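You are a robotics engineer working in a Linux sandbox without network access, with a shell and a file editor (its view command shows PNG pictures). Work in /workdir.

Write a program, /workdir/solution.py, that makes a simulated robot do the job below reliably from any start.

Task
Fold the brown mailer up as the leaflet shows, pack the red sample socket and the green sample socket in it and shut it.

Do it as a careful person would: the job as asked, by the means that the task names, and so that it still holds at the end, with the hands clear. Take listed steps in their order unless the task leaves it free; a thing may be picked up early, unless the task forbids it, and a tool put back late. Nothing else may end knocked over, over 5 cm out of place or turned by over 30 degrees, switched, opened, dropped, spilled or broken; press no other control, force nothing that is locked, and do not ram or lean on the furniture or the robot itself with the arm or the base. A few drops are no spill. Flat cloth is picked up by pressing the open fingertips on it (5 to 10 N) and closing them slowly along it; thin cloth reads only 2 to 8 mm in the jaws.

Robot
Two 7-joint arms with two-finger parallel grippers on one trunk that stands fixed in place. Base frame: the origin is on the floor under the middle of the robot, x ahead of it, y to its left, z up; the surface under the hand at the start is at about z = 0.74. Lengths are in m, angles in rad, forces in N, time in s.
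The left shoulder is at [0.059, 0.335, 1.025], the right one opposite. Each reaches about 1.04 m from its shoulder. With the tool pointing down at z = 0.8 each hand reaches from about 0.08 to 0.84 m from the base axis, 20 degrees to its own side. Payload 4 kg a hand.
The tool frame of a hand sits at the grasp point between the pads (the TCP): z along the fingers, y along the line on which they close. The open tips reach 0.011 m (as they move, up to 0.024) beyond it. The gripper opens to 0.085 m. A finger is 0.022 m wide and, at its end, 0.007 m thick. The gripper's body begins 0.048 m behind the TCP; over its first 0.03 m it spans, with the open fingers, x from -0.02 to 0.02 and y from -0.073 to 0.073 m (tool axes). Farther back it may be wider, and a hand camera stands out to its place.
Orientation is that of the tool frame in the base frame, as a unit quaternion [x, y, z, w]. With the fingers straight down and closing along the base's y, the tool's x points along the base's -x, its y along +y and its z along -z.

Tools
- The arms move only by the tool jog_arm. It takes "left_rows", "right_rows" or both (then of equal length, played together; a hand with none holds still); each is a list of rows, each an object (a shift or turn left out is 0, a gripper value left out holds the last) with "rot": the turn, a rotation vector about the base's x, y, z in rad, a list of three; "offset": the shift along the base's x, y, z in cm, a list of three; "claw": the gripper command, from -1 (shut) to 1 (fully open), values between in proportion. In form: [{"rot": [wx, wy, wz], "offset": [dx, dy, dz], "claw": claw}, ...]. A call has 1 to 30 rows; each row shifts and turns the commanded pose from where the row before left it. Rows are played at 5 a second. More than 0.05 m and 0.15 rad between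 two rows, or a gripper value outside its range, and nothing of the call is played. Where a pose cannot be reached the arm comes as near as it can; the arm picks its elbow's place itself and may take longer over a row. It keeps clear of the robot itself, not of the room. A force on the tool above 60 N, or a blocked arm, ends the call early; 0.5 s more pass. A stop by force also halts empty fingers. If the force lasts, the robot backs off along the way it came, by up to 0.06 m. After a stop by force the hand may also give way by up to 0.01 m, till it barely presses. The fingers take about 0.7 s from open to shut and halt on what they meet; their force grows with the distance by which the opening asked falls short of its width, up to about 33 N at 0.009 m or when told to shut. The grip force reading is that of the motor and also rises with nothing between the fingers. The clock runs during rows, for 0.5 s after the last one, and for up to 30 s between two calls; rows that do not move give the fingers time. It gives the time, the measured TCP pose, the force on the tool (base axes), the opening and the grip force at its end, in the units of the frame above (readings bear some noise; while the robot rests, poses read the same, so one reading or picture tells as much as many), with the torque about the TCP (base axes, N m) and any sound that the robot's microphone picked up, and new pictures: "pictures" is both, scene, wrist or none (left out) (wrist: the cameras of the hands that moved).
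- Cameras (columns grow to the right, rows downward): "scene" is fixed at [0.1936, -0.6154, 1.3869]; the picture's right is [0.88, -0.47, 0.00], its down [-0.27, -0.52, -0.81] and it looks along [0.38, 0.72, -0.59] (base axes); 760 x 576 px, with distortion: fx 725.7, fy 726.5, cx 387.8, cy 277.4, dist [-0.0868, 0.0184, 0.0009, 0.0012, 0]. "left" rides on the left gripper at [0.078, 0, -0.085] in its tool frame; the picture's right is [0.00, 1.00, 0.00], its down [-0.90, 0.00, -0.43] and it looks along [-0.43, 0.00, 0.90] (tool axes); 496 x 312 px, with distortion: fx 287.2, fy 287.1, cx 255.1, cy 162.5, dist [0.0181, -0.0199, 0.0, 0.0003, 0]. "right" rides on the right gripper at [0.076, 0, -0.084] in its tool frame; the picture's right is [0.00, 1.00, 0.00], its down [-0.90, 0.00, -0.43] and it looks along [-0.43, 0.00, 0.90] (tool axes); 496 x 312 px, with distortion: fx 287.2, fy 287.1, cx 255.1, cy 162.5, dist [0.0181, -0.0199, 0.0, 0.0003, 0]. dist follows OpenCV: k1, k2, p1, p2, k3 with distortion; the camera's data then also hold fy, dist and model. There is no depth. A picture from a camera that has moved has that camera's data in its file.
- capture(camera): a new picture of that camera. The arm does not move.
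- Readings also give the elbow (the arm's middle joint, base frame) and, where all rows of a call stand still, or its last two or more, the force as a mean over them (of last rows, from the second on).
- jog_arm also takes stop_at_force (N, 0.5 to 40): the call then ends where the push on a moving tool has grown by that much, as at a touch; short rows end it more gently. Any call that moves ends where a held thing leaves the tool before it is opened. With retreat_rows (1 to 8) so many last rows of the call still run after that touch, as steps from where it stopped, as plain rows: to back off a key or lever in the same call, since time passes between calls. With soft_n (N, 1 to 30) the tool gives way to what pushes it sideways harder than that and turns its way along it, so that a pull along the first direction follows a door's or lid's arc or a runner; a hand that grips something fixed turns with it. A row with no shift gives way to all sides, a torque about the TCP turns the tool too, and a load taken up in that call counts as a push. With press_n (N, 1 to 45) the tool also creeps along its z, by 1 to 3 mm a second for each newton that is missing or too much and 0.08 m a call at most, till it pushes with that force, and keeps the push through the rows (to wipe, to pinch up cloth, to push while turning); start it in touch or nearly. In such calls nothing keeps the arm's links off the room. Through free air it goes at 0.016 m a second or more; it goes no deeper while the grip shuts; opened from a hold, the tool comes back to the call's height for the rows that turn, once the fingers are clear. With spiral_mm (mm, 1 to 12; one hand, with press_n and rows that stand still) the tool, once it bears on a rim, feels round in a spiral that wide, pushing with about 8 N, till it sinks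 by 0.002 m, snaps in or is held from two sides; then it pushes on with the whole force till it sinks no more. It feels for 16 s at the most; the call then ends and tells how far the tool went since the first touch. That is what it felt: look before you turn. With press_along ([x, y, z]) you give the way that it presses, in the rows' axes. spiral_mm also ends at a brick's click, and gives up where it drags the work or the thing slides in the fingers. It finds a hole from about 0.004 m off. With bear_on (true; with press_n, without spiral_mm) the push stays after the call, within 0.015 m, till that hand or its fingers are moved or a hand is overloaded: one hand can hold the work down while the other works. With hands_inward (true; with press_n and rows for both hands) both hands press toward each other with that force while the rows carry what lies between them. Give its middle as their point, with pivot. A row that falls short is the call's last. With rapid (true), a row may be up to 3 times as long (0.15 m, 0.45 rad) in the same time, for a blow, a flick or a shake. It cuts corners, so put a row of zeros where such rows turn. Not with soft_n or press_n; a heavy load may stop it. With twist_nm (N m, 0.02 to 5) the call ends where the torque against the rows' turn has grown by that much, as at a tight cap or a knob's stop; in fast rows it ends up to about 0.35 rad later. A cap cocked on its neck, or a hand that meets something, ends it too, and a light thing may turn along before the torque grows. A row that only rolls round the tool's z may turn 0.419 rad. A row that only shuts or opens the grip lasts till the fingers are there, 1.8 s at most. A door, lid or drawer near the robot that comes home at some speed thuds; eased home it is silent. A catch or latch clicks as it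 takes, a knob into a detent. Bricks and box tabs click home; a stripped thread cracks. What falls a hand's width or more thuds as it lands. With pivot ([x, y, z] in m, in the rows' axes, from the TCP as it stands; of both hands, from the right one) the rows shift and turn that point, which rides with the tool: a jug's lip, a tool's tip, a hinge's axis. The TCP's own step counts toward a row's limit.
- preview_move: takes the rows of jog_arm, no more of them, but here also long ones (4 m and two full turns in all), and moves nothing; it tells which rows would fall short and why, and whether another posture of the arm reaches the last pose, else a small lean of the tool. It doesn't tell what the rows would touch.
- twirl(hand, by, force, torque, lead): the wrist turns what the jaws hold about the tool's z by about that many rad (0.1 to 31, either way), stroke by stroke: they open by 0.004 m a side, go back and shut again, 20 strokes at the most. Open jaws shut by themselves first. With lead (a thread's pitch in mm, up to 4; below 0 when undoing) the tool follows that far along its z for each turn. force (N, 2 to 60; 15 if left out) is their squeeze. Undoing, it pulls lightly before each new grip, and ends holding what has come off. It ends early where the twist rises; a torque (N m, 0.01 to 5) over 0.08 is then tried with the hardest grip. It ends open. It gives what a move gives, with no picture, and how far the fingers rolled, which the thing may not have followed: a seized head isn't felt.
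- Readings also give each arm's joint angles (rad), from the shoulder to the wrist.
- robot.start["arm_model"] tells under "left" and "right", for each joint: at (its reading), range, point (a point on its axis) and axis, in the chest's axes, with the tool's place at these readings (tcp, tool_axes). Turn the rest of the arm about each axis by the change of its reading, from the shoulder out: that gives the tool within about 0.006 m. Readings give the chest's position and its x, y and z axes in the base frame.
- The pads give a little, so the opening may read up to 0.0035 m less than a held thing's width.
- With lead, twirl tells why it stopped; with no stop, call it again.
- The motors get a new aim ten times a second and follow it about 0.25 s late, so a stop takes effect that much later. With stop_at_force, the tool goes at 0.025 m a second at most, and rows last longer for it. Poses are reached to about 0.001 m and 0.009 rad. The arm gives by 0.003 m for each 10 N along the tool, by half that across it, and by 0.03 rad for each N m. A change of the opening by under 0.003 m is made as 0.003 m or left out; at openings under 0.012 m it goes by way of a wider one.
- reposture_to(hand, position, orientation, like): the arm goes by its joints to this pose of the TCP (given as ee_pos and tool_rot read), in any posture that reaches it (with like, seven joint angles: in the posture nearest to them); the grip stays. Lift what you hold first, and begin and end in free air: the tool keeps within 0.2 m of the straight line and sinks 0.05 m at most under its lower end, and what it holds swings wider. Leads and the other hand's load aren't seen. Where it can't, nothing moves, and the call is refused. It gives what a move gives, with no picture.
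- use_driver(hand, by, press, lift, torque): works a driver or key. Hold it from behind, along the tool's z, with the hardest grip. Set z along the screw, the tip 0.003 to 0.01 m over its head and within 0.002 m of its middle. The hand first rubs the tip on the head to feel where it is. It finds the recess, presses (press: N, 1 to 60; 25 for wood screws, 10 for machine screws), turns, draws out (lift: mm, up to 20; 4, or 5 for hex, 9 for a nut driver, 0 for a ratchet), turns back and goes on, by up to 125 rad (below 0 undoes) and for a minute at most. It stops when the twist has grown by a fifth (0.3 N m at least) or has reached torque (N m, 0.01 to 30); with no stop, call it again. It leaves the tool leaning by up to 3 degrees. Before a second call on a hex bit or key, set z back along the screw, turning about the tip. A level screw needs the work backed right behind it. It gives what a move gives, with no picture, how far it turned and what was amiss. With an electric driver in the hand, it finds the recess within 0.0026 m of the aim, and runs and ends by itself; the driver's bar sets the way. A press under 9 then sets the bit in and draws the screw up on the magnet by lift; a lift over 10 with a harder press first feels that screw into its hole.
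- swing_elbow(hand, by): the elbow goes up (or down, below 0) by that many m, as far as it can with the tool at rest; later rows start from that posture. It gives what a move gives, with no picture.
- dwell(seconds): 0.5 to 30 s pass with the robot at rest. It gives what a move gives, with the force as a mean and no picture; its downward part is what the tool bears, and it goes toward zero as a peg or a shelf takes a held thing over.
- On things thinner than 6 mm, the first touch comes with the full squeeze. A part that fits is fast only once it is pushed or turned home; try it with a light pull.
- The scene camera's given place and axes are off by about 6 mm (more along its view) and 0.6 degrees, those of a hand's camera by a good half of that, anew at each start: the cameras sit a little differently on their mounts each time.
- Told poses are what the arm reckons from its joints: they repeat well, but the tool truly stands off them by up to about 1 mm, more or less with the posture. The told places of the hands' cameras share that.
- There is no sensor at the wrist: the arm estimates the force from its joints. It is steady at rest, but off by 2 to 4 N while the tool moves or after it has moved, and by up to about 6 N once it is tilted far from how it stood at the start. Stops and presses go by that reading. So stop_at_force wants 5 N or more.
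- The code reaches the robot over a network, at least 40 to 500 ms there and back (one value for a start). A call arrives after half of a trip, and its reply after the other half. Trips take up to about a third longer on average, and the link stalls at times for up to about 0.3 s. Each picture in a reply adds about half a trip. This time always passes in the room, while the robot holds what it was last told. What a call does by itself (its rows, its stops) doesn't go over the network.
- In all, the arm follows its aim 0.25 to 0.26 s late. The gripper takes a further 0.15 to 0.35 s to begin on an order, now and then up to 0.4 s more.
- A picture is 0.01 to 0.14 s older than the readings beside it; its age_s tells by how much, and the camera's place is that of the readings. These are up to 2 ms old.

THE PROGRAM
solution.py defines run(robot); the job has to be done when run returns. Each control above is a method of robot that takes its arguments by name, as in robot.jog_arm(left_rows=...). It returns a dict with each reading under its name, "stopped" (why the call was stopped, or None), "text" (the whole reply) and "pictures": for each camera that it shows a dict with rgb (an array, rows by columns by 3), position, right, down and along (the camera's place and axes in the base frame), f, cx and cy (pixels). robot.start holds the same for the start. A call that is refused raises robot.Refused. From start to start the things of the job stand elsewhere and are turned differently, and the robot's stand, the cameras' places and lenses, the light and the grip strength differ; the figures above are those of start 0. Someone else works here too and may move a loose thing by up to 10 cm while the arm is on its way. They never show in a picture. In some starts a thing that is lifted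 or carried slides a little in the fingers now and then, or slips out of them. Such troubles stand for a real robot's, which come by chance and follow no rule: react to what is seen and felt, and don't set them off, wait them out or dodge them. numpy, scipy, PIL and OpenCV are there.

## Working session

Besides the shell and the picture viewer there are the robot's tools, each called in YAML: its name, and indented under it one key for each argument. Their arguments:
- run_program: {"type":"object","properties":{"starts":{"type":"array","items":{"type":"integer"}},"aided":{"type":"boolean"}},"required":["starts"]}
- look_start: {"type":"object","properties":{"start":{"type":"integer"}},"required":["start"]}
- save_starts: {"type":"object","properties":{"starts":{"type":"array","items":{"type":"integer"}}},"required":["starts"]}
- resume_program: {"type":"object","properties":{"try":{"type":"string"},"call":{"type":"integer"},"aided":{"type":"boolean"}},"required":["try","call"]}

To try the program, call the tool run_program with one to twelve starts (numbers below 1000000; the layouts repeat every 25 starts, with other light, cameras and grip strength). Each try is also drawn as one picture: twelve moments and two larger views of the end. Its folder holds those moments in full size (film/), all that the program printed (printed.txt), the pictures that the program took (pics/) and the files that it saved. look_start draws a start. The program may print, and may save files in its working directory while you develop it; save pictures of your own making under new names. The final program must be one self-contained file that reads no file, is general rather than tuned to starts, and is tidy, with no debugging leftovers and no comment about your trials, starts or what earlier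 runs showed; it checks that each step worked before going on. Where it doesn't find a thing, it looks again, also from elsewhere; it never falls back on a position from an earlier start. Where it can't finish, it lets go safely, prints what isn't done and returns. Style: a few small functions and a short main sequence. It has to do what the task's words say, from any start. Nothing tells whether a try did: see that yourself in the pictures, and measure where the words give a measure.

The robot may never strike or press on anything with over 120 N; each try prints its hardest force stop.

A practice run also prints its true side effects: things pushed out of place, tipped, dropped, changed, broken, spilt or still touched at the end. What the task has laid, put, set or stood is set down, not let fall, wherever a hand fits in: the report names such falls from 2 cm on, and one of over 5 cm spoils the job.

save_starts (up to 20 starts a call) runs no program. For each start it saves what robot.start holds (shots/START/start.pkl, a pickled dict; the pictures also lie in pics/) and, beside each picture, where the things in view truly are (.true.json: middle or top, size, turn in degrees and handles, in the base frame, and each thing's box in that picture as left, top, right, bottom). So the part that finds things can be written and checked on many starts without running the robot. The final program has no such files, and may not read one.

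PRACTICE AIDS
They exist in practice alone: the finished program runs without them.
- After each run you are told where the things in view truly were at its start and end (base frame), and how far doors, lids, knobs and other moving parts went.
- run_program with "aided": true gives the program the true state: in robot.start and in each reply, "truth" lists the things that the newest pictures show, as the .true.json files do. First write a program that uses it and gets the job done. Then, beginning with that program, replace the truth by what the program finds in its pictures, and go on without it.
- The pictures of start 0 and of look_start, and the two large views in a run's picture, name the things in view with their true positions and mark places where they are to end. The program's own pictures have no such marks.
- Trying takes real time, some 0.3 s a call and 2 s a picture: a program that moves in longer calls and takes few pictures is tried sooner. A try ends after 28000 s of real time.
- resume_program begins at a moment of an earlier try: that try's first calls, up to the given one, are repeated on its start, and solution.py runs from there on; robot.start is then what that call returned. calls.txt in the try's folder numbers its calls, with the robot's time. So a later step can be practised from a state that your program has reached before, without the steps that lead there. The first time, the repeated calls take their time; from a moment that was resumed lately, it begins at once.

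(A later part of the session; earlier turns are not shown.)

run_program:
  starts: [300,301,302,303,304,305,306,307,308,309,310,311]

```text
start 300: the program ran to its end; ended at 818 s after 352 calls; force stops 0; side effects: none; picture: runs/068_start300/film.png
truly, at the start (base frame, m): brown mailer middle [0.39, 0.027, 0.741], turned -89.0 degrees; red sample socket middle [0.523, 0.255, 0.768], turned -69.0 degrees; brown mailer inside top [0.394, 0.028, 0.743], turned -89.0 degrees; green sample socket middle [0.615, -0.22, 0.768], turned -145.0 degrees; socket lid middle [0.617, -0.224, 0.794], turned to -0.0 degrees (shut 0.0, open 115.0); brown mailer right back ear middle [0.479, -0.085, 0.741], turned to 0.0 degrees (shut 90.0, open 0.0); brown mailer right lid wing middle [0.567, -0.077, 0.741], turned to 0.0 degrees (shut 90.0, open 0.0); socket lid middle [0.526, 0.257, 0.794], turned to -0.0 degrees (shut 0.0, open 115.0); brown mailer right wall top middle [0.393, -0.138, 0.741], turned to 0.0 degrees (shut 90.0, open 0.0); brown mailer right inner wall middle [0.393, -0.176, 0.741], turned to 0.0 degrees (shut 90.0, open 0.0); brown mailer right outer wall middle [0.392, -0.101, 0.741], turned to -0.0 degrees (shut 90.0, open 0.0); caged glass middle [0.463, -0.345, 0.794], turned 0.0 degrees; brown mailer back wall middle [0.479, 0.029, 0.741], turned to -0.0 degrees (shut 90.0, open 0.0); brown mailer lid middle [0.566, 0.03, 0.741], turned to -0.0 degrees (shut 90.0, open 0.0); brown mailer tuck flap middle [0.649, 0.032, 0.741], turned to -0.0 degrees (shut 90.0, open 0.0); brown mailer right front ear middle [0.305, -0.088, 0.741], turned to -0.0 degrees (shut 90.0, open 0.0)
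truly, at the end (base frame, m): brown mailer left wall top middle [0.44, 0.117, 0.81], turned to 92.2 degrees (shut 90.0, open 0.0); brown mailer right wall top middle [0.431, -0.063, 0.811], turned to 88.9 degrees (shut 90.0, open 0.0); brown mailer left lid wing middle [0.441, 0.107, 0.783], turned to 93.5 degrees (shut 90.0, open 0.0); brown mailer right lid wing middle [0.433, -0.054, 0.783], turned to 93.6 degrees (shut 90.0, open 0.0); brown mailer left outer wall middle [0.44, 0.12, 0.776], turned to 89.6 degrees (shut 90.0, open 0.0); brown mailer right outer wall middle [0.431, -0.067, 0.776], turned to 89.6 degrees (shut 90.0, open 0.0); brown mailer left inner wall middle [0.439, 0.113, 0.776], turned to 87.2 degrees (shut 90.0, open 0.0); brown mailer right inner wall middle [0.431, -0.059, 0.777], turned to 90.5 degrees (shut 90.0, open 0.0); brown mailer lid middle [0.436, 0.027, 0.808], turned to 91.4 degrees (shut 90.0, open 0.0); brown mailer front wall middle [0.381, 0.029, 0.776], turned to 89.3 degrees (shut 90.0, open 0.0); brown mailer tuck flap middle [0.384, 0.029, 0.775], turned to 88.2 degrees (shut 90.0, open 0.0); brown mailer back wall middle [0.489, 0.024, 0.776], turned to 91.1 degrees (shut 90.0, open 0.0); caged glass middle [0.463, -0.345, 0.794], turned 0.0 degrees; yellow plug middle [0.444, 0.392, 0.746], turned 90.0 degrees; green plug middle [0.392, 0.392, 0.746], turned 90.0 degrees; thumb nut middle [0.313, -0.325, 0.747], turned -90.0 degrees
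truly, parts that move: socket lid turns from 0 (shut) to 115 (open) degrees: -0 at the start, -0 to -0 on the way, -0 at the end; brown mailer right back ear turns from 90 (shut) to 0 (open) degrees: 0 at the start, -28.7 to 146 on the way, 89.5 at the end; brown mailer right lid wing turns from 90 (shut) to 0 (open) degrees: 0 at the start, -1 to 169.7 on the way, 93.6 at the end; socket lid turns from 0 (shut) to 115 (open) degrees: -0 at the start, -0 to -0 on the way, -0 at the end; brown mailer right wall top turns from 90 (shut) to 0 (open) degrees: 0 at the start, -0.8 to 97.7 on the way, 88.9 at the end; brown mailer right inner wall turns from 90 (shut) to 0 (open) degrees: 0 at the start, 0 to 109.5 on the way, 90.5 at the end; brown mailer right outer wall turns from 90 (shut) to 0 (open) degrees: -0 at the start, -0.1 to 90.4 on the way, 89.6 at the end; brown mailer back wall turns from 90 (shut) to 0 (open) degrees: -0 at the start, -0 to 148.6 on the way, 91.1 at the end
The mailer is folded, packed and shut.

start 301: the program ran to its end; ended at 805 s after 341 calls; force stops 0; side effects: none; picture: runs/068_start301/film.png
truly, at the start (base frame, m): brown mailer middle [0.349, 0.032, 0.741], turned -97.0 degrees; red sample socket middle [0.615, 0.235, 0.768], turned -149.0 degrees; brown mailer inside top [0.353, 0.031, 0.743], turned -97.0 degrees; green sample socket middle [0.591, -0.215, 0.768], turned -58.0 degrees; socket lid middle [0.595, -0.213, 0.794], turned to -0.0 degrees (shut 0.0, open 115.0); socket lid middle [0.618, 0.231, 0.794], turned to -0.0 degrees (shut 0.0, open 115.0); brown mailer right lid wing middle [0.51, -0.096, 0.741], turned to 0.0 degrees (shut 90.0, open 0.0); brown mailer right back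 ear middle [0.422, -0.092, 0.741], turned to 0.0 degrees (shut 90.0, open 0.0); caged glass middle [0.463, -0.345, 0.794], turned 0.0 degrees; brown mailer left inner wall middle [0.373, 0.233, 0.741], turned to 0.0 degrees (shut 90.0, open 0.0); brown mailer left back ear middle [0.449, 0.135, 0.741], turned to 0.0 degrees (shut 90.0, open 0.0); brown mailer left wall top middle [0.369, 0.196, 0.741], turned to 0.0 degrees (shut 90.0, open 0.0); brown mailer lid middle [0.523, 0.011, 0.741], turned to -0.0 degrees (shut 90.0, open 0.0); yellow plug middle [0.444, 0.392, 0.746], turned 90.0 degrees; brown mailer tuck flap middle [0.606, 0.001, 0.741], turned to -0.0 degrees (shut 90.0, open 0.0); brown mailer left lid wing middle [0.536, 0.118, 0.741], turned to 0.0 degrees (shut 90.0, open 0.0)
truly, at the end (base frame, m): brown mailer left wall top middle [0.429, 0.118, 0.811], turned to 89.1 degrees (shut 90.0, open 0.0); brown mailer right wall top middle [0.406, -0.061, 0.81], turned to 92.3 degrees (shut 90.0, open 0.0); brown mailer left lid wing middle [0.429, 0.108, 0.783], turned to 94.5 degrees (shut 90.0, open 0.0); brown mailer right lid wing middle [0.409, -0.051, 0.783], turned to 94.8 degrees (shut 90.0, open 0.0); brown mailer left outer wall middle [0.429, 0.121, 0.776], turned to 89.6 degrees (shut 90.0, open 0.0); brown mailer right outer wall middle [0.405, -0.064, 0.776], turned to 89.6 degrees (shut 90.0, open 0.0); brown mailer left inner wall middle [0.428, 0.114, 0.777], turned to 90.3 degrees (shut 90.0, open 0.0); brown mailer right inner wall middle [0.406, -0.057, 0.776], turned to 87.1 degrees (shut 90.0, open 0.0); brown mailer left front ear middle [0.398, 0.122, 0.775], turned to 89.5 degrees (shut 90.0, open 0.0); brown mailer lid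 middle [0.417, 0.029, 0.808], turned to 91.4 degrees (shut 90.0, open 0.0); brown mailer front wall middle [0.363, 0.035, 0.776], turned to 89.3 degrees (shut 90.0, open 0.0); brown mailer tuck flap middle [0.366, 0.035, 0.775], turned to 88.2 degrees (shut 90.0, open 0.0); brown mailer back wall middle [0.47, 0.022, 0.776], turned to 91.1 degrees (shut 90.0, open 0.0); caged glass middle [0.463, -0.345, 0.794], turned 0.0 degrees; yellow plug middle [0.444, 0.392, 0.746], turned 90.0 degrees; green plug middle [0.392, 0.392, 0.746], turned 90.0 degrees
truly, parts that move: socket lid turns from 0 (shut) to 115 (open) degrees: -0 at the start, -0 to -0 on the way, -0 at the end; socket lid turns from 0 (shut) to 115 (open) degrees: -0 at the start, -0 to -0 on the way, -0 at the end; brown mailer right lid wing turns from 90 (shut) to 0 (open) degrees: 0 at the start, -1.4 to 170.7 on the way, 94.8 at the end; brown mailer right back ear turns from 90 (shut) to 0 (open) degrees: 0 at the start, -33.3 to 145.5 on the way, 89.5 at the end; brown mailer left inner wall turns from 90 (shut) to 0 (open) degrees: 0 at the start, 0 to 109.3 on the way, 90.3 at the end; brown mailer left back ear turns from 90 (shut) to 0 (open) degrees: 0 at the start, -33.3 to 145.5 on the way, 89.5 at the end; brown mailer left wall top turns from 90 (shut) to 0 (open) degrees: 0 at the start, -0.7 to 96 on the way, 89.1 at the end; brown mailer lid turns from 90 (shut) to 0 (open) degrees: -0 at the start, -14.7 to 91.4 on the way, 91.4 at the end
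The mailer is folded, packed and shut.

start 302: the program ran to its end; ended at 820 s after 355 calls; force stops 0; side effects: none; picture: runs/068_start302/film.png
truly, at the start (base frame, m): brown mailer middle [0.396, 0.013, 0.741], turned -101.0 degrees; red sample socket middle [0.65, 0.269, 0.768], turned -33.0 degrees; brown mailer inside top [0.4, 0.013, 0.743], turned -101.0 degrees; green sample socket middle [0.564, -0.221, 0.768], turned 143.0 degrees; socket lid middle [0.561, -0.224, 0.794], turned to -0.0 degrees (shut 0.0, open 115.0); caged glass middle [0.513, -0.345, 0.794], turned 0.0 degrees; socket lid middle [0.652, 0.272, 0.794], turned to -0.0 degrees (shut 0.0, open 115.0); brown mailer left inner wall middle [0.434, 0.213, 0.741], turned to 0.0 degrees (shut 90.0, open 0.0); brown mailer left wall top middle [0.427, 0.176, 0.741], turned to 0.0 degrees (shut 90.0, open 0.0); brown mailer left outer wall middle [0.42, 0.139, 0.741], turned to -0.0 degrees (shut 90.0, open 0.0); brown mailer left back ear middle [0.503, 0.109, 0.741], turned to 0.0 degrees (shut 90.0, open 0.0); brown mailer right lid wing middle [0.548, -0.125, 0.741], turned to 0.0 degrees (shut 90.0, open 0.0); brown mailer right back ear middle [0.461, -0.115, 0.741], turned to 0.0 degrees (shut 90.0, open 0.0); brown mailer right inner wall middle [0.358, -0.186, 0.741], turned to 0.0 degrees (shut 90.0, open 0.0); yellow plug middle [0.494, 0.392, 0.746], turned 90.0 degrees; brown mailer left lid wing middle [0.588, 0.087, 0.741], turned to 0.0 degrees (shut 90.0, open 0.0)
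truly, at the end (base frame, m): brown mailer right wall top middle [0.416, -0.081, 0.811], turned to 88.9 degrees (shut 90.0, open 0.0); brown mailer left wall top middle [0.448, 0.097, 0.811], turned to 88.4 degrees (shut 90.0, open 0.0); brown mailer right lid wing middle [0.419, -0.071, 0.783], turned to 93.1 degrees (shut 90.0, open 0.0); brown mailer right outer wall middle [0.415, -0.084, 0.776], turned to 89.6 degrees (shut 90.0, open 0.0); brown mailer left lid wing middle [0.448, 0.087, 0.783], turned to 93.0 degrees (shut 90.0, open 0.0); brown mailer right inner wall middle [0.417, -0.077, 0.777], turned to 90.5 degrees (shut 90.0, open 0.0); brown mailer left outer wall middle [0.449, 0.1, 0.776], turned to 89.6 degrees (shut 90.0, open 0.0); brown mailer left inner wall middle [0.447, 0.093, 0.777], turned to 91.0 degrees (shut 90.0, open 0.0); brown mailer lid middle [0.432, 0.008, 0.808], turned to 91.4 degrees (shut 90.0, open 0.0); brown mailer front wall middle [0.378, 0.018, 0.776], turned to 89.3 degrees (shut 90.0, open 0.0); brown mailer tuck flap middle [0.381, 0.017, 0.775], turned to 88.2 degrees (shut 90.0, open 0.0); brown mailer back wall middle [0.484, -0.001, 0.776], turned to 91.1 degrees (shut 90.0, open 0.0); thumb nut middle [0.363, -0.325, 0.747], turned -90.0 degrees; caged glass middle [0.513, -0.345, 0.794], turned 0.0 degrees; green plug middle [0.442, 0.392, 0.746], turned 90.0 degrees; yellow plug middle [0.494, 0.392, 0.746], turned 90.0 degrees
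truly, parts that move: socket lid turns from 0 (shut) to 115 (open) degrees: -0 at the start, -0 to -0 on the way, -0 at the end; socket lid turns from 0 (shut) to 115 (open) degrees: -0 at the start, -0 to -0 on the way, -0 at the end; brown mailer left inner wall turns from 90 (shut) to 0 (open) degrees: 0 at the start, 0 to 109.7 on the way, 91 at the end; brown mailer left wall top turns from 90 (shut) to 0 (open) degrees: 0 at the start, -0.7 to 98 on the way, 88.4 at the end; brown mailer left outer wall turns from 90 (shut) to 0 (open) degrees: -0 at the start, -0 to 90.4 on the way, 89.6 at the end; brown mailer left back ear turns from 90 (shut) to 0 (open) degrees: 0 at the start, -30.3 to 149 on the way, 89.8 at the end; brown mailer right lid wing turns from 90 (shut) to 0 (open) degrees: 0 at the start, 0 to 169.2 on the way, 93.1 at the end; brown mailer right back ear turns from 90 (shut) to 0 (open) degrees: 0 at the start, -30.3 to 145.2 on the way, 89.5 at the end
The mailer is folded, packed and shut.

start 303: the program ran to its end; ended at 964 s after 428 calls; force stops 0; side effects: none; picture: runs/068_start303/film.png
truly, at the start (base frame, m): brown mailer middle [0.367, 0.206, 0.741], turned -68.0 degrees; red sample socket middle [0.582, 0.404, 0.768], turned 105.0 degrees; brown mailer inside top [0.371, 0.207, 0.743], turned -68.0 degrees; green sample socket middle [0.469, -0.099, 0.768], turned -56.0 degrees; socket lid middle [0.473, -0.097, 0.794], turned to -0.0 degrees (shut 0.0, open 115.0); brown mailer right inner wall middle [0.444, 0.018, 0.741], turned to -0.0 degrees (shut 90.0, open 0.0); brown mailer right wall top middle [0.43, 0.052, 0.741], turned to -0.0 degrees (shut 90.0, open 0.0); brown mailer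 right front ear middle [0.33, 0.067, 0.741], turned to -0.0 degrees (shut 90.0, open 0.0); brown mailer right outer wall middle [0.416, 0.087, 0.741], turned to 0.0 degrees (shut 90.0, open 0.0); yellow plug middle [0.394, 0.492, 0.746], turned 90.0 degrees; green plug middle [0.342, 0.492, 0.746], turned 90.0 degrees; socket lid middle [0.578, 0.403, 0.794], turned to -0.0 degrees (shut 0.0, open 115.0); red plug middle [0.29, 0.492, 0.746], turned 90.0 degrees; brown mailer right back ear middle [0.491, 0.134, 0.741], turned to 0.0 degrees (shut 90.0, open 0.0); brown mailer front wall middle [0.285, 0.172, 0.741], turned to 0.0 degrees (shut 90.0, open 0.0); caged glass middle [0.413, -0.245, 0.794], turned 0.0 degrees
truly, at the end (base frame, m): brown mailer left wall top middle [0.416, 0.186, 0.81], turned to 92.4 degrees (shut 90.0, open 0.0); brown mailer right wall top middle [0.417, 0.006, 0.811], turned to 87.8 degrees (shut 90.0, open 0.0); brown mailer left lid wing middle [0.418, 0.177, 0.783], turned to 93.7 degrees (shut 90.0, open 0.0); brown mailer right lid wing middle [0.419, 0.016, 0.783], turned to 92.8 degrees (shut 90.0, open 0.0); brown mailer left outer wall middle [0.416, 0.19, 0.776], turned to 89.6 degrees (shut 90.0, open 0.0); brown mailer right outer wall middle [0.417, 0.003, 0.776], turned to 89.6 degrees (shut 90.0, open 0.0); brown mailer right inner wall middle [0.417, 0.01, 0.777], turned to 91.6 degrees (shut 90.0, open 0.0); brown mailer left inner wall middle [0.416, 0.183, 0.776], turned to 87.0 degrees (shut 90.0, open 0.0); brown mailer lid middle [0.417, 0.096, 0.808], turned to 91.4 degrees (shut 90.0, open 0.0); brown mailer front wall middle [0.362, 0.096, 0.776], turned to 89.3 degrees (shut 90.0, open 0.0); brown mailer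 tuck flap middle [0.365, 0.096, 0.775], turned to 88.2 degrees (shut 90.0, open 0.0); brown mailer back wall middle [0.47, 0.097, 0.776], turned to 91.1 degrees (shut 90.0, open 0.0); caged glass middle [0.413, -0.245, 0.794], turned 0.0 degrees; thumb nut middle [0.263, -0.225, 0.747], turned -90.0 degrees; yellow plug middle [0.394, 0.492, 0.746], turned 90.0 degrees; green plug middle [0.342, 0.492, 0.746], turned 90.0 degrees
truly, parts that move: socket lid turns from 0 (shut) to 115 (open) degrees: -0 at the start, -0 to -0 on the way, -0 at the end; brown mailer right inner wall turns from 90 (shut) to 0 (open) degrees: -0 at the start, -0 to 109.5 on the way, 91.6 at the end; brown mailer right wall top turns from 90 (shut) to 0 (open) degrees: -0 at the start, -0.7 to 98 on the way, 87.8 at the end; brown mailer right front ear turns from 90 (shut) to 0 (open) degrees: -0 at the start, -33.2 to 143.2 on the way, 89.5 at the end; brown mailer right outer wall turns from 90 (shut) to 0 (open) degrees: 0 at the start, 0 to 90.4 on the way, 89.6 at the end; socket lid turns from 0 (shut) to 115 (open) degrees: -0 at the start, -0 to -0 on the way, -0 at the end; brown mailer right back ear turns from 90 (shut) to 0 (open) degrees: 0 at the start, -33.2 to 146.3 on the way, 89.5 at the end; brown mailer front wall turns from 90 (shut) to 0 (open) degrees: 0 at the start, 0 to 148.5 on the way, 89.3 at the end
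The mailer is folded, packed and shut.

start 304: the program ran to its end; ended at 1156 s after 417 calls; force stops 0; side effects: none; picture: runs/068_start304/film.png
truly, at the start (base frame, m): brown mailer middle [0.327, 0.096, 0.741], turned -94.0 degrees; red sample socket middle [0.451, 0.312, 0.768], turned 171.0 degrees; brown mailer inside top [0.331, 0.096, 0.743], turned -94.0 degrees; green sample socket middle [0.465, -0.138, 0.768], turned 105.0 degrees; socket lid middle [0.45, 0.308, 0.794], turned to -0.0 degrees (shut 0.0, open 115.0); socket lid middle [0.461, -0.139, 0.794], turned to -0.0 degrees (shut 0.0, open 115.0); brown mailer right back ear middle [0.406, -0.023, 0.741], turned to 0.0 degrees (shut 90.0, open 0.0); brown mailer right outer wall middle [0.318, -0.032, 0.741], turned to -0.0 degrees (shut 90.0, open 0.0); yellow plug middle [0.394, 0.442, 0.746], turned 90.0 degrees; brown mailer right wall top middle [0.316, -0.069, 0.741], turned to 0.0 degrees (shut 90.0, open 0.0); brown mailer right inner wall middle [0.313, -0.106, 0.741], turned to 0.0 degrees (shut 90.0, open 0.0); brown mailer left lid wing middle [0.509, 0.192, 0.741], turned to 0.0 degrees (shut 90.0, open 0.0); brown mailer right lid wing middle [0.494, -0.023, 0.741], turned to 0.0 degrees (shut 90.0, open 0.0); brown mailer left back ear middle [0.421, 0.204, 0.741], turned to 0.0 degrees (shut 90.0, open 0.0); brown mailer left inner wall middle [0.341, 0.299, 0.741], turned to 0.0 degrees (shut 90.0, open 0.0); brown mailer back wall middle [0.415, 0.09, 0.741], turned to -0.0 degrees (shut 90.0, open 0.0)
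truly, at the end (base frame, m): brown mailer left wall top middle [0.419, 0.186, 0.81], turned to 92.2 degrees (shut 90.0, open 0.0); brown mailer right wall top middle [0.419, 0.005, 0.811], turned to 89.0 degrees (shut 90.0, open 0.0); brown mailer left lid wing middle [0.421, 0.175, 0.783], turned to 94.6 degrees (shut 90.0, open 0.0); brown mailer right lid wing middle [0.421, 0.015, 0.783], turned to 94.3 degrees (shut 90.0, open 0.0); brown mailer left outer wall middle [0.419, 0.189, 0.776], turned to 89.6 degrees (shut 90.0, open 0.0); brown mailer right outer wall middle [0.419, 0.002, 0.776], turned to 89.6 degrees (shut 90.0, open 0.0); brown mailer left inner wall middle [0.419, 0.182, 0.776], turned to 87.2 degrees (shut 90.0, open 0.0); brown mailer right inner wall middle [0.419, 0.009, 0.777], turned to 90.4 degrees (shut 90.0, open 0.0); brown mailer lid middle [0.419, 0.095, 0.808], turned to 91.4 degrees (shut 90.0, open 0.0); brown mailer front wall middle [0.365, 0.096, 0.776], turned to 89.3 degrees (shut 90.0, open 0.0); brown mailer tuck flap middle [0.368, 0.096, 0.775], turned to 88.2 degrees (shut 90.0, open 0.0); brown mailer back wall middle [0.472, 0.095, 0.776], turned to 91.1 degrees (shut 90.0, open 0.0); yellow plug middle [0.394, 0.442, 0.746], turned 90.0 degrees; caged glass middle [0.413, -0.295, 0.794], turned 0.0 degrees; green plug middle [0.342, 0.442, 0.746], turned 90.0 degrees; red plug middle [0.29, 0.442, 0.746], turned 90.0 degrees
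truly, parts that move: socket lid turns from 0 (shut) to 115 (open) degrees: -0 at the start, -0 to -0 on the way, -0 at the end; socket lid turns from 0 (shut) to 115 (open) degrees: -0 at the start, -0 to -0 on the way, -0 at the end; brown mailer right back ear turns from 90 (shut) to 0 (open) degrees: 0 at the start, -33 to 147.4 on the way, 89.5 at the end; brown mailer right outer wall turns from 90 (shut) to 0 (open) degrees: -0 at the start, -0.1 to 90.4 on the way, 89.6 at the end; brown mailer right wall top turns from 90 (shut) to 0 (open) degrees: 0 at the start, -0.9 to 98.1 on the way, 89 at the end; brown mailer right inner wall turns from 90 (shut) to 0 (open) degrees: 0 at the start, 0 to 109.2 on the way, 90.4 at the end; brown mailer left lid wing turns from 90 (shut) to 0 (open) degrees: 0 at the start, -0.5 to 168.6 on the way, 94.6 at the end; brown mailer right lid wing turns from 90 (shut) to 0 (open) degrees: 0 at the start, -1.5 to 171.4 on the way, 94.3 at the end
The mailer is folded, packed and shut.

start 305: the program ran to its end; ended at 958 s after 356 calls; force stops 0; side effects: none; picture: runs/068_start305/film.png
truly, at the start (base frame, m): brown mailer middle [0.395, 0.037, 0.741], turned -86.0 degrees; red sample socket middle [0.522, 0.271, 0.768], turned -152.0 degrees; brown mailer inside top [0.399, 0.037, 0.743], turned -86.0 degrees; green sample socket middle [0.526, -0.193, 0.768], turned -18.0 degrees; socket lid middle [0.524, 0.267, 0.794], turned to -0.0 degrees (shut 0.0, open 115.0); socket lid middle [0.527, -0.189, 0.794], turned to -0.0 degrees (shut 0.0, open 115.0); brown mailer left lid wing middle [0.562, 0.156, 0.741], turned to 0.0 degrees (shut 90.0, open 0.0); caged glass middle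 [0.463, -0.345, 0.794], turned 0.0 degrees; brown mailer left back ear middle [0.474, 0.156, 0.741], turned to 0.0 degrees (shut 90.0, open 0.0); brown mailer left inner wall middle [0.381, 0.24, 0.741], turned to 0.0 degrees (shut 90.0, open 0.0); green plug middle [0.392, 0.392, 0.746], turned 90.0 degrees; brown mailer left wall top middle [0.384, 0.202, 0.741], turned to 0.0 degrees (shut 90.0, open 0.0); brown mailer right inner wall middle [0.408, -0.166, 0.741], turned to 0.0 degrees (shut 90.0, open 0.0); brown mailer right wall top middle [0.406, -0.129, 0.741], turned to 0.0 degrees (shut 90.0, open 0.0); brown mailer left outer wall middle [0.386, 0.165, 0.741], turned to -0.0 degrees (shut 90.0, open 0.0); brown mailer right back ear middle [0.489, -0.071, 0.741], turned to 0.0 degrees (shut 90.0, open 0.0)
truly, at the end (base frame, m): brown mailer right wall top middle [0.419, -0.054, 0.81], turned to 92.4 degrees (shut 90.0, open 0.0); brown mailer left wall top middle [0.417, 0.126, 0.811], turned to 89.3 degrees (shut 90.0, open 0.0); brown mailer right lid wing middle [0.42, -0.043, 0.783], turned to 96.0 degrees (shut 90.0, open 0.0); brown mailer left lid wing middle [0.419, 0.116, 0.783], turned to 96.0 degrees (shut 90.0, open 0.0); brown mailer right outer wall middle [0.419, -0.057, 0.776], turned to 89.6 degrees (shut 90.0, open 0.0); brown mailer left outer wall middle [0.417, 0.13, 0.776], turned to 89.6 degrees (shut 90.0, open 0.0); brown mailer right inner wall middle [0.419, -0.05, 0.776], turned to 87.0 degrees (shut 90.0, open 0.0); brown mailer left inner wall middle [0.417, 0.123, 0.777], turned to 90.1 degrees (shut 90.0, open 0.0); brown mailer lid middle [0.418, 0.036, 0.808], turned to 91.4 degrees (shut 90.0, open 0.0); brown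 mailer front wall middle [0.363, 0.036, 0.776], turned to 89.3 degrees (shut 90.0, open 0.0); brown mailer tuck flap middle [0.366, 0.036, 0.775], turned to 88.2 degrees (shut 90.0, open 0.0); brown mailer back wall middle [0.471, 0.037, 0.776], turned to 91.1 degrees (shut 90.0, open 0.0); caged glass middle [0.463, -0.345, 0.794], turned 0.0 degrees; green plug middle [0.392, 0.392, 0.746], turned 90.0 degrees; yellow plug middle [0.444, 0.392, 0.746], turned 90.0 degrees; red plug middle [0.34, 0.392, 0.746], turned 90.0 degrees
truly, parts that move: socket lid turns from 0 (shut) to 115 (open) degrees: -0 at the start, -0 to -0 on the way, -0 at the end; socket lid turns from 0 (shut) to 115 (open) degrees: -0 at the start, -0 to -0 on the way, -0 at the end; brown mailer left lid wing turns from 90 (shut) to 0 (open) degrees: 0 at the start, -0.3 to 171.7 on the way, 96 at the end; brown mailer left back ear turns from 90 (shut) to 0 (open) degrees: 0 at the start, -28.6 to 145.9 on the way, 89.5 at the end; brown mailer left inner wall turns from 90 (shut) to 0 (open) degrees: 0 at the start, -0.1 to 108.9 on the way, 90.1 at the end; brown mailer left wall top turns from 90 (shut) to 0 (open) degrees: 0 at the start, -0.1 to 97.9 on the way, 89.3 at the end; brown mailer right inner wall turns from 90 (shut) to 0 (open) degrees: 0 at the start, 0 to 109 on the way, 87 at the end; brown mailer right wall top turns from 90 (shut) to 0 (open) degrees: 0 at the start, -0.7 to 98.4 on the way, 92.4 at the end
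The mailer is folded, packed and shut.

start 306: the program ran to its end; ended at 799 s after 339 calls; force stops 0; side effects: none; picture: runs/068_start306/film.png
truly, at the start (base frame, m): brown mailer middle [0.465, 0.051, 0.741], turned -86.0 degrees; red sample socket middle [0.671, 0.251, 0.768], turned 142.0 degrees; brown mailer inside top [0.469, 0.051, 0.743], turned -86.0 degrees; green sample socket middle [0.711, -0.238, 0.768], turned -140.0 degrees; brown mailer right inner wall middle [0.479, -0.151, 0.741], turned to 0.0 degrees (shut 90.0, open 0.0); brown mailer right wall top middle [0.476, -0.114, 0.741], turned to 0.0 degrees (shut 90.0, open 0.0); caged glass middle [0.563, -0.345, 0.794], turned 0.0 degrees; brown mailer right outer wall middle [0.474, -0.077, 0.741], turned to -0.0 degrees (shut 90.0, open 0.0); brown mailer right back ear middle [0.56, -0.056, 0.741], turned to 0.0 degrees (shut 90.0, open 0.0); socket lid middle [0.713, -0.241, 0.794], turned to -0.0 degrees (shut 0.0, open 115.0); thumb nut middle [0.413, -0.325, 0.747], turned -90.0 degrees; brown mailer right front ear middle [0.386, -0.068, 0.741], turned to -0.0 degrees (shut 90.0, open 0.0); brown mailer right lid wing middle [0.647, -0.044, 0.741], turned to 0.0 degrees (shut 90.0, open 0.0); socket lid middle [0.668, 0.248, 0.794], turned to -0.0 degrees (shut 0.0, open 115.0); brown mailer left inner wall middle [0.451, 0.254, 0.741], turned to 0.0 degrees (shut 90.0, open 0.0); brown mailer left wall top middle [0.454, 0.217, 0.741], turned to 0.0 degrees (shut 90.0, open 0.0)
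truly, at the end (base frame, m): brown mailer left wall top middle [0.469, 0.141, 0.81], turned to 92.0 degrees (shut 90.0, open 0.0); brown mailer right wall top middle [0.484, -0.039, 0.811], turned to 89.3 degrees (shut 90.0, open 0.0); brown mailer left lid wing middle [0.472, 0.132, 0.783], turned to 93.3 degrees (shut 90.0, open 0.0); brown mailer right lid wing middle [0.485, -0.028, 0.783], turned to 94.6 degrees (shut 90.0, open 0.0); brown mailer left outer wall middle [0.469, 0.144, 0.776], turned to 89.6 degrees (shut 90.0, open 0.0); brown mailer right outer wall middle [0.484, -0.042, 0.776], turned to 89.6 degrees (shut 90.0, open 0.0); brown mailer left inner wall middle [0.47, 0.137, 0.776], turned to 87.4 degrees (shut 90.0, open 0.0); brown mailer right inner wall middle [0.483, -0.035, 0.777], turned to 90.1 degrees (shut 90.0, open 0.0); brown mailer lid middle [0.477, 0.051, 0.808], turned to 91.4 degrees (shut 90.0, open 0.0); brown mailer front wall middle [0.422, 0.047, 0.776], turned to 89.3 degrees (shut 90.0, open 0.0); brown mailer tuck flap middle [0.425, 0.047, 0.775], turned to 88.2 degrees (shut 90.0, open 0.0); brown mailer back wall middle [0.53, 0.055, 0.776], turned to 91.1 degrees (shut 90.0, open 0.0); red plug middle [0.44, 0.392, 0.746], turned 90.0 degrees; green plug middle [0.492, 0.392, 0.746], turned 90.0 degrees; blue plug middle [0.388, 0.392, 0.746], turned 90.0 degrees; yellow plug middle [0.544, 0.392, 0.746], turned 90.0 degrees
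truly, parts that move: brown mailer right inner wall turns from 90 (shut) to 0 (open) degrees: 0 at the start, 0 to 107.4 on the way, 90.1 at the end; brown mailer right wall top turns from 90 (shut) to 0 (open) degrees: 0 at the start, -0.6 to 98.4 on the way, 89.3 at the end; brown mailer right outer wall turns from 90 (shut) to 0 (open) degrees: -0 at the start, -0 to 90.4 on the way, 89.6 at the end; brown mailer right back ear turns from 90 (shut) to 0 (open) degrees: 0 at the start, -29.5 to 145.8 on the way, 89.5 at the end; socket lid turns from 0 (shut) to 115 (open) degrees: -0 at the start, -0 to -0 on the way, -0 at the end; brown mailer right front ear turns from 90 (shut) to 0 (open) degrees: -0 at the start, -29.9 to 144.5 on the way, 89.5 at the end; brown mailer right lid wing turns from 90 (shut) to 0 (open) degrees: 0 at the start, -1.4 to 172 on the way, 94.6 at the end; socket lid turns from 0 (shut) to 115 (open) degrees: -0 at the start, -0 to -0 on the way, -0 at the end
The mailer is folded, packed and shut.

start 307: the program ran to its end; ended at 902 s after 396 calls; force stops 0; side effects: none; picture: runs/068_start307/film.png
truly, at the start (base frame, m): brown mailer middle [0.419, -0.063, 0.741], turned -103.0 degrees; red sample socket middle [0.588, 0.143, 0.768], turned -72.0 degrees; brown mailer inside top [0.423, -0.063, 0.743], turned -103.0 degrees; green sample socket middle [0.649, -0.281, 0.768], turned -94.0 degrees; caged glass middle [0.463, -0.445, 0.794], turned 0.0 degrees; socket lid middle [0.653, -0.281, 0.794], turned to -0.0 degrees (shut 0.0, open 115.0); brown mailer right lid wing middle [0.567, -0.205, 0.741], turned to 0.0 degrees (shut 90.0, open 0.0); brown mailer right back ear middle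 [0.479, -0.193, 0.741], turned to 0.0 degrees (shut 90.0, open 0.0); brown mailer right inner wall middle [0.375, -0.261, 0.741], turned to 0.0 degrees (shut 90.0, open 0.0); socket lid middle [0.592, 0.144, 0.794], turned to -0.0 degrees (shut 0.0, open 115.0); brown mailer right wall top middle [0.383, -0.224, 0.741], turned to 0.0 degrees (shut 90.0, open 0.0); brown mailer left inner wall middle [0.463, 0.136, 0.741], turned to 0.0 degrees (shut 90.0, open 0.0); brown mailer left wall top middle [0.455, 0.099, 0.741], turned to 0.0 degrees (shut 90.0, open 0.0); brown mailer right outer wall middle [0.391, -0.188, 0.741], turned to -0.0 degrees (shut 90.0, open 0.0); thumb nut middle [0.313, -0.425, 0.747], turned -90.0 degrees; brown mailer left outer wall middle [0.447, 0.062, 0.741], turned to -0.0 degrees (shut 90.0, open 0.0)
truly, at the end (base frame, m): brown mailer right wall top middle [0.436, -0.149, 0.81], turned to 90.9 degrees (shut 90.0, open 0.0); brown mailer left wall top middle [0.46, 0.03, 0.811], turned to 88.2 degrees (shut 90.0, open 0.0); brown mailer right lid wing middle [0.439, -0.139, 0.783], turned to 94.7 degrees (shut 90.0, open 0.0); brown mailer left lid wing middle [0.461, 0.019, 0.783], turned to 94.7 degrees (shut 90.0, open 0.0); brown mailer right outer wall middle [0.435, -0.152, 0.776], turned to 89.6 degrees (shut 90.0, open 0.0); brown mailer left outer wall middle [0.461, 0.033, 0.776], turned to 89.6 degrees (shut 90.0, open 0.0); brown mailer right inner wall middle [0.436, -0.145, 0.776], turned to 88.5 degrees (shut 90.0, open 0.0); brown mailer left inner wall middle [0.46, 0.026, 0.777], turned to 91.2 degrees (shut 90.0, open 0.0); brown mailer lid middle [0.448, -0.06, 0.808], turned to 91.4 degrees (shut 90.0,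 open 0.0); brown mailer front wall middle [0.394, -0.052, 0.776], turned to 89.3 degrees (shut 90.0, open 0.0); brown mailer tuck flap middle [0.397, -0.053, 0.775], turned to 88.2 degrees (shut 90.0, open 0.0); brown mailer back wall middle [0.501, -0.067, 0.776], turned to 91.1 degrees (shut 90.0, open 0.0); yellow plug middle [0.444, 0.292, 0.746], turned 90.0 degrees; caged glass middle [0.463, -0.445, 0.794], turned 0.0 degrees; green plug middle [0.392, 0.292, 0.746], turned 90.0 degrees; red plug middle [0.34, 0.292, 0.746], turned 90.0 degrees
truly, parts that move: socket lid turns from 0 (shut) to 115 (open) degrees: -0 at the start, -0 to -0 on the way, -0 at the end; brown mailer right lid wing turns from 90 (shut) to 0 (open) degrees: 0 at the start, -1 to 172 on the way, 94.7 at the end; brown mailer right back ear turns from 90 (shut) to 0 (open) degrees: 0 at the start, -27.8 to 147.1 on the way, 89.5 at the end; brown mailer right inner wall turns from 90 (shut) to 0 (open) degrees: 0 at the start, 0 to 109.2 on the way, 88.5 at the end; socket lid turns from 0 (shut) to 115 (open) degrees: -0 at the start, -0 to -0 on the way, -0 at the end; brown mailer right wall top turns from 90 (shut) to 0 (open) degrees: 0 at the start, -0.7 to 97.9 on the way, 90.9 at the end; brown mailer left inner wall turns from 90 (shut) to 0 (open) degrees: 0 at the start, 0 to 109.6 on the way, 91.2 at the end; brown mailer left wall top turns from 90 (shut) to 0 (open) degrees: 0 at the start, -0.4 to 97.4 on the way, 88.2 at the end
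The mailer is folded, packed and shut.

start 308: the program ran to its end; ended at 785 s after 346 calls; force stops 0; side effects: none; picture: runs/068_start308/film.png
truly, at the start (base frame, m): brown mailer middle [0.507, 0.011, 0.741], turned -90.0 degrees; red sample socket middle [0.67, 0.226, 0.768], turned 45.0 degrees; brown mailer inside top [0.511, 0.011, 0.743], turned -90.0 degrees; green sample socket middle [0.629, -0.245, 0.768], turned 173.0 degrees; brown mailer left wall top middle [0.507, 0.177, 0.741], turned to 0.0 degrees (shut 90.0, open 0.0); socket lid middle [0.667, 0.229, 0.794], turned to -0.0 degrees (shut 0.0, open 115.0); brown mailer left outer wall middle [0.507, 0.139, 0.741], turned to -0.0 degrees (shut 90.0, open 0.0); brown mailer left inner wall middle [0.507, 0.214, 0.741], turned to 0.0 degrees (shut 90.0, open 0.0); brown mailer left back ear middle [0.594, 0.125, 0.741], turned to 0.0 degrees (shut 90.0, open 0.0); brown mailer left front ear middle [0.42, 0.125, 0.741], turned to -0.0 degrees (shut 90.0, open 0.0); green plug middle [0.492, 0.342, 0.746], turned 90.0 degrees; yellow plug middle [0.544, 0.342, 0.746], turned 90.0 degrees; red plug middle [0.44, 0.342, 0.746], turned 90.0 degrees; brown mailer left lid wing middle [0.682, 0.119, 0.741], turned to 0.0 degrees (shut 90.0, open 0.0); brown mailer back wall middle [0.596, 0.011, 0.741], turned to -0.0 degrees (shut 90.0, open 0.0); brown mailer front wall middle [0.419, 0.011, 0.741], turned to 0.0 degrees (shut 90.0, open 0.0)
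truly, at the end (base frame, m): brown mailer right wall top middle [0.512, -0.075, 0.811], turned to 88.1 degrees (shut 90.0, open 0.0); brown mailer left wall top middle [0.502, 0.105, 0.811], turned to 89.4 degrees (shut 90.0, open 0.0); brown mailer right lid wing middle [0.513, -0.064, 0.783], turned to 94.3 degrees (shut 90.0, open 0.0); brown mailer left lid wing middle [0.504, 0.096, 0.783], turned to 93.4 degrees (shut 90.0, open 0.0); brown mailer right outer wall middle [0.512, -0.078, 0.776], turned to 89.6 degrees (shut 90.0, open 0.0); brown mailer left outer wall middle [0.502, 0.109, 0.776], turned to 89.6 degrees (shut 90.0, open 0.0); brown mailer right inner wall middle [0.512, -0.071, 0.777], turned to 91.3 degrees (shut 90.0, open 0.0); brown mailer left inner wall middle [0.502, 0.102, 0.777], turned to 90.0 degrees (shut 90.0, open 0.0); brown mailer lid middle [0.507, 0.015, 0.808], turned to 91.4 degrees (shut 90.0, open 0.0); brown mailer front wall middle [0.453, 0.012, 0.776], turned to 89.3 degrees (shut 90.0, open 0.0); brown mailer tuck flap middle [0.456, 0.013, 0.775], turned to 88.2 degrees (shut 90.0, open 0.0); brown mailer back wall middle [0.56, 0.018, 0.776], turned to 91.1 degrees (shut 90.0, open 0.0); green plug middle [0.492, 0.342, 0.746], turned 90.0 degrees; red plug middle [0.44, 0.342, 0.746], turned 90.0 degrees; yellow plug middle [0.544, 0.342, 0.746], turned 90.0 degrees; blue plug middle [0.388, 0.342, 0.746], turned 90.0 degrees
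truly, parts that move: brown mailer left wall top turns from 90 (shut) to 0 (open) degrees: 0 at the start, 0 to 96.9 on the way, 89.4 at the end; socket lid turns from 0 (shut) to 115 (open) degrees: -0 at the start, -0 to -0 on the way, -0 at the end; brown mailer left outer wall turns from 90 (shut) to 0 (open) degrees: -0 at the start, -0 to 90.4 on the way, 89.6 at the end; brown mailer left inner wall turns from 90 (shut) to 0 (open) degrees: 0 at the start, 0 to 109.8 on the way, 90 at the end; brown mailer left back ear turns from 90 (shut) to 0 (open) degrees: 0 at the start, -27.8 to 146.9 on the way, 89.5 at the end; brown mailer left front ear turns from 90 (shut) to 0 (open) degrees: -0 at the start, -27.9 to 144.1 on the way, 89.5 at the end; brown mailer left lid wing turns from 90 (shut) to 0 (open) degrees: 0 at the start, 0 to 169.8 on the way, 93.4 at the end; brown mailer back wall turns from 90 (shut) to 0 (open) degrees: -0 at the start, -0 to 148.2 on the way, 91.1 at the end
The mailer is folded, packed and shut.

start 309: the program ran to its end; ended at 843 s after 368 calls; force stops 0; side effects: none; picture: runs/068_start309/film.png
truly, at the start (base frame, m): brown mailer middle [0.451, 0.112, 0.741], turned -105.0 degrees; red sample socket middle [0.618, 0.325, 0.768], turned 62.0 degrees; brown mailer inside top [0.455, 0.111, 0.743], turned -105.0 degrees; green sample socket middle [0.636, -0.136, 0.768], turned 4.0 degrees; socket lid middle [0.636, -0.132, 0.794], turned to -0.0 degrees (shut 0.0, open 115.0); caged glass middle [0.513, -0.295, 0.794], turned 0.0 degrees; brown mailer right back ear middle [0.505, -0.021, 0.741], turned to 0.0 degrees (shut 90.0, open 0.0); brown mailer right lid wing middle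 [0.592, -0.038, 0.741], turned to 0.0 degrees (shut 90.0, open 0.0); brown mailer right inner wall middle [0.398, -0.084, 0.741], turned to 0.0 degrees (shut 90.0, open 0.0); brown mailer right wall top middle [0.408, -0.048, 0.741], turned to 0.0 degrees (shut 90.0, open 0.0); brown mailer right outer wall middle [0.418, -0.011, 0.741], turned to -0.0 degrees (shut 90.0, open 0.0); socket lid middle [0.615, 0.327, 0.794], turned to -0.0 degrees (shut 0.0, open 115.0); brown mailer left inner wall middle [0.505, 0.308, 0.741], turned to 0.0 degrees (shut 90.0, open 0.0); brown mailer left wall top middle [0.495, 0.272, 0.741], turned to 0.0 degrees (shut 90.0, open 0.0); brown mailer left front ear middle [0.397, 0.245, 0.741], turned to -0.0 degrees (shut 90.0, open 0.0); brown mailer left outer wall middle [0.485, 0.236, 0.741], turned to -0.0 degrees (shut 90.0, open 0.0)
truly, at the end (base frame, m): brown mailer left wall top middle [0.461, 0.186, 0.81], turned to 90.7 degrees (shut 90.0, open 0.0); brown mailer right wall top middle [0.463, 0.005, 0.811], turned to 87.8 degrees (shut 90.0, open 0.0); brown mailer left lid wing middle [0.463, 0.176, 0.783], turned to 94.7 degrees (shut 90.0, open 0.0); brown mailer right lid wing middle [0.465, 0.016, 0.783], turned to 94.4 degrees (shut 90.0, open 0.0); brown mailer left outer wall middle [0.461, 0.189, 0.776], turned to 89.6 degrees (shut 90.0, open 0.0); brown mailer right outer wall middle [0.463, 0.002, 0.776], turned to 89.6 degrees (shut 90.0, open 0.0); brown mailer left inner wall middle [0.461, 0.182, 0.776], turned to 88.7 degrees (shut 90.0, open 0.0); brown mailer right inner wall middle [0.463, 0.009, 0.777], turned to 91.6 degrees (shut 90.0, open 0.0); brown mailer lid middle [0.463, 0.096, 0.808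], turned to 91.4 degrees (shut 90.0, open 0.0); brown mailer front wall middle [0.408, 0.095, 0.776], turned to 89.3 degrees (shut 90.0, open 0.0); brown mailer tuck flap middle [0.411, 0.095, 0.775], turned to 88.2 degrees (shut 90.0, open 0.0); brown mailer back wall middle [0.516, 0.096, 0.776], turned to 91.1 degrees (shut 90.0, open 0.0); green plug middle [0.442, 0.442, 0.746], turned 90.0 degrees; yellow plug middle [0.494, 0.442, 0.746], turned 90.0 degrees; red plug middle [0.39, 0.442, 0.746], turned 90.0 degrees; caged glass middle [0.513, -0.295, 0.794], turned 0.0 degrees
truly, parts that move: socket lid turns from 0 (shut) to 115 (open) degrees: -0 at the start, -0 to -0 on the way, -0 at the end; brown mailer right back ear turns from 90 (shut) to 0 (open) degrees: 0 at the start, -26.5 to 147.2 on the way, 89.5 at the end; brown mailer right lid wing turns from 90 (shut) to 0 (open) degrees: 0 at the start, -0.3 to 171.7 on the way, 94.4 at the end; brown mailer right inner wall turns from 90 (shut) to 0 (open) degrees: 0 at the start, 0 to 110.1 on the way, 91.6 at the end; brown mailer right wall top turns from 90 (shut) to 0 (open) degrees: 0 at the start, -0.2 to 97.9 on the way, 87.8 at the end; brown mailer right outer wall turns from 90 (shut) to 0 (open) degrees: -0 at the start, -0 to 90.4 on the way, 89.6 at the end; socket lid turns from 0 (shut) to 115 (open) degrees: -0 at the start, -0 to -0 on the way, -0 at the end; brown mailer left inner wall turns from 90 (shut) to 0 (open) degrees: 0 at the start, 0 to 109 on the way, 88.7 at the end
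The mailer is folded, packed and shut.

start 310: the program ran to its end; ended at 1129 s after 431 calls; force stops 0; side effects: none; picture: runs/068_start310/film.png
truly, at the start (base frame, m): brown mailer middle [0.467, -0.087, 0.741], turned -88.0 degrees; red sample socket middle [0.593, 0.155, 0.768], turned -105.0 degrees; brown mailer inside top [0.471, -0.087, 0.743], turned -88.0 degrees; green sample socket middle [0.74, -0.304, 0.768], turned -26.0 degrees; caged glass middle [0.513, -0.445, 0.794], turned 0.0 degrees; brown mailer right inner wall middle [0.473, -0.29, 0.741], turned to 0.0 degrees (shut 90.0, open 0.0); brown mailer right wall top middle [0.472, -0.253, 0.741], turned to 0.0 degrees (shut 90.0, open 0.0); brown mailer right outer wall middle [0.471, -0.215, 0.741], turned to -0.0 degrees (shut 90.0, open 0.0); brown mailer right back ear middle [0.557, -0.198, 0.741], turned to 0.0 degrees (shut 90.0, open 0.0); socket lid middle [0.742, -0.301, 0.794], turned to -0.0 degrees (shut 0.0, open 115.0); socket lid middle [0.597, 0.154, 0.794], turned to -0.0 degrees (shut 0.0, open 115.0); brown mailer left inner wall middle [0.462, 0.116, 0.741], turned to 0.0 degrees (shut 90.0, open 0.0); brown mailer right front ear middle [0.383, -0.203, 0.741], turned to -0.0 degrees (shut 90.0, open 0.0); brown mailer left wall top middle [0.463, 0.079, 0.741], turned to 0.0 degrees (shut 90.0, open 0.0); brown mailer left outer wall middle [0.464, 0.041, 0.741], turned to -0.0 degrees (shut 90.0, open 0.0); brown mailer right lid wing middle [0.645, -0.189, 0.741], turned to 0.0 degrees (shut 90.0, open 0.0)
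truly, at the end (base frame, m): brown mailer right wall top middle [0.475, -0.177, 0.811], turned to 89.8 degrees (shut 90.0, open 0.0); brown mailer left wall top middle [0.474, 0.004, 0.811], turned to 88.2 degrees (shut 90.0, open 0.0); brown mailer right lid wing middle [0.477, -0.165, 0.783], turned to 96.8 degrees (shut 90.0, open 0.0); brown mailer left lid wing middle [0.476, -0.006, 0.783], turned to 94.1 degrees (shut 90.0, open 0.0); brown mailer right outer wall middle [0.475, -0.18, 0.776], turned to 89.6 degrees (shut 90.0, open 0.0); brown mailer left outer wall middle [0.474, 0.007, 0.776], turned to 89.6 degrees (shut 90.0, open 0.0); brown mailer right inner wall middle [0.475, -0.173, 0.777], turned to 89.7 degrees (shut 90.0, open 0.0); brown mailer left inner wall middle [0.474, 0.0, 0.777], turned to 91.2 degrees (shut 90.0, open 0.0); brown mailer lid middle [0.475, -0.086, 0.808], turned to 91.4 degrees (shut 90.0, open 0.0); brown mailer front wall middle [0.42, -0.087, 0.776], turned to 89.3 degrees (shut 90.0, open 0.0); brown mailer tuck flap middle [0.423, -0.087, 0.775], turned to 88.2 degrees (shut 90.0, open 0.0); brown mailer back wall middle [0.528, -0.086, 0.776], turned to 91.1 degrees (shut 90.0, open 0.0); caged glass middle [0.513, -0.445, 0.794], turned 0.0 degrees; thumb nut middle [0.363, -0.425, 0.747], turned -90.0 degrees; green plug middle [0.442, 0.292, 0.746], turned 90.0 degrees; yellow plug middle [0.494, 0.292, 0.746], turned 90.0 degrees
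truly, parts that move: brown mailer right inner wall turns from 90 (shut) to 0 (open) degrees: 0 at the start, 0 to 109.5 on the way, 89.7 at the end; brown mailer right wall top turns from 90 (shut) to 0 (open) degrees: 0 at the start, -0.1 to 98.1 on the way, 89.8 at the end; brown mailer right outer wall turns from 90 (shut) to 0 (open) degrees: -0 at the start, -0 to 90.4 on the way, 89.6 at the end; brown mailer right back ear turns from 90 (shut) to 0 (open) degrees: 0 at the start, -27.8 to 146.2 on the way, 89.5 at the end; socket lid turns from 0 (shut) to 115 (open) degrees: -0 at the start, -0 to -0 on the way, -0 at the end; socket lid turns from 0 (shut) to 115 (open) degrees: -0 at the start, -0 to -0 on the way, -0 at the end; brown mailer left inner wall turns from 90 (shut) to 0 (open) degrees: 0 at the start, 0 to 108.9 on the way, 91.2 at the end; brown mailer right front ear turns from 90 (shut) to 0 (open) degrees: -0 at the start, -29.4 to 145.6 on the way, 89.5 at the end
A step broke off: stopped in row 19 (left hand): the held thing left the tool; the commanded pose is now the measured one
The mailer is folded, packed and shut.

start 311: the program ran to its end; ended at 1013 s after 407 calls; force stops 0; side effects: none; picture: runs/068_start311/film.png
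truly, at the start (base frame, m): brown mailer middle [0.325, 0.025, 0.741], turned -79.0 degrees; red sample socket middle [0.602, 0.233, 0.768], turned 128.0 degrees; brown mailer inside top [0.329, 0.026, 0.743], turned -79.0 degrees; green sample socket middle [0.528, -0.239, 0.768], turned 135.0 degrees; socket lid middle [0.525, -0.242, 0.794], turned to -0.0 degrees (shut 0.0, open 115.0); caged glass middle [0.413, -0.395, 0.794], turned 0.0 degrees; brown mailer right inner wall middle [0.365, -0.174, 0.741], turned to 0.0 degrees (shut 90.0, open 0.0); brown mailer right wall top middle [0.357, -0.138, 0.741], turned to 0.0 degrees (shut 90.0, open 0.0); brown mailer right back ear middle [0.433, -0.07, 0.741], turned to 0.0 degrees (shut 90.0, open 0.0); brown mailer right lid wing middle [0.518, -0.046, 0.741], turned to 0.0 degrees (shut 90.0, open 0.0); brown mailer right outer wall middle [0.35, -0.1, 0.741], turned to -0.0 degrees (shut 90.0, open 0.0); socket lid middle [0.599, 0.23, 0.794], turned to -0.0 degrees (shut 0.0, open 115.0); brown mailer left back ear middle [0.389, 0.154, 0.741], turned to 0.0 degrees (shut 90.0, open 0.0); brown mailer left lid wing middle [0.476, 0.165, 0.741], turned to 0.0 degrees (shut 90.0, open 0.0); mailer leaflet middle [0.749, -0.086, 0.873], turned -97.0 degrees; brown mailer back wall middle [0.412, 0.042, 0.741], turned to -0.0 degrees (shut 90.0, open 0.0)
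truly, at the end (base frame, m): brown mailer right wall top middle [0.401, -0.07, 0.81], turned to 90.4 degrees (shut 90.0, open 0.0); brown mailer left wall top middle [0.419, 0.11, 0.811], turned to 89.7 degrees (shut 90.0, open 0.0); brown mailer right lid wing middle [0.404, -0.06, 0.783], turned to 94.6 degrees (shut 90.0, open 0.0); brown mailer left lid wing middle [0.42, 0.1, 0.783], turned to 94.6 degrees (shut 90.0, open 0.0); brown mailer right outer wall middle [0.401, -0.073, 0.776], turned to 89.6 degrees (shut 90.0, open 0.0); brown mailer left outer wall middle [0.419, 0.113, 0.776], turned to 89.6 degrees (shut 90.0, open 0.0); brown mailer right inner wall middle [0.402, -0.066, 0.777], turned to 89.0 degrees (shut 90.0, open 0.0); brown mailer left inner wall middle [0.418, 0.106, 0.777], turned to 89.7 degrees (shut 90.0, open 0.0); brown mailer lid middle [0.41, 0.02, 0.808], turned to 91.4 degrees (shut 90.0, open 0.0); brown mailer back wall middle [0.463, 0.015, 0.776], turned to 91.1 degrees (shut 90.0, open 0.0); brown mailer front wall middle [0.356, 0.025, 0.776], turned to 89.3 degrees (shut 90.0, open 0.0); brown mailer tuck flap middle [0.359, 0.025, 0.775], turned to 88.2 degrees (shut 90.0, open 0.0); yellow plug middle [0.394, 0.342, 0.746], turned 90.0 degrees; green plug middle [0.342, 0.342, 0.746], turned 90.0 degrees; red plug middle [0.29, 0.342, 0.746], turned 90.0 degrees; caged glass middle [0.413, -0.395, 0.794], turned 0.0 degrees
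truly, parts that move: socket lid turns from 0 (shut) to 115 (open) degrees: -0 at the start, -0 to -0 on the way, -0 at the end; brown mailer right inner wall turns from 90 (shut) to 0 (open) degrees: 0 at the start, 0 to 109.3 on the way, 89 at the end; brown mailer right wall top turns from 90 (shut) to 0 (open) degrees: 0 at the start, -0.7 to 97.9 on the way, 90.4 at the end; brown mailer right back ear turns from 90 (shut) to 0 (open) degrees: 0 at the start, -28.2 to 145.6 on the way, 89.5 at the end; brown mailer right lid wing turns from 90 (shut) to 0 (open) degrees: 0 at the start, -1.2 to 169.9 on the way, 94.6 at the end; brown mailer right outer wall turns from 90 (shut) to 0 (open) degrees: -0 at the start, -0.1 to 90.4 on the way, 89.6 at the end; socket lid turns from 0 (shut) to 115 (open) degrees: -0 at the start, -0 to -0 on the way, -0 at the end; brown mailer left back ear turns from 90 (shut) to 0 (open) degrees: 0 at the start, -28.2 to 147.3 on the way, 89.5 at the end
The mailer is folded, packed and shut.
```

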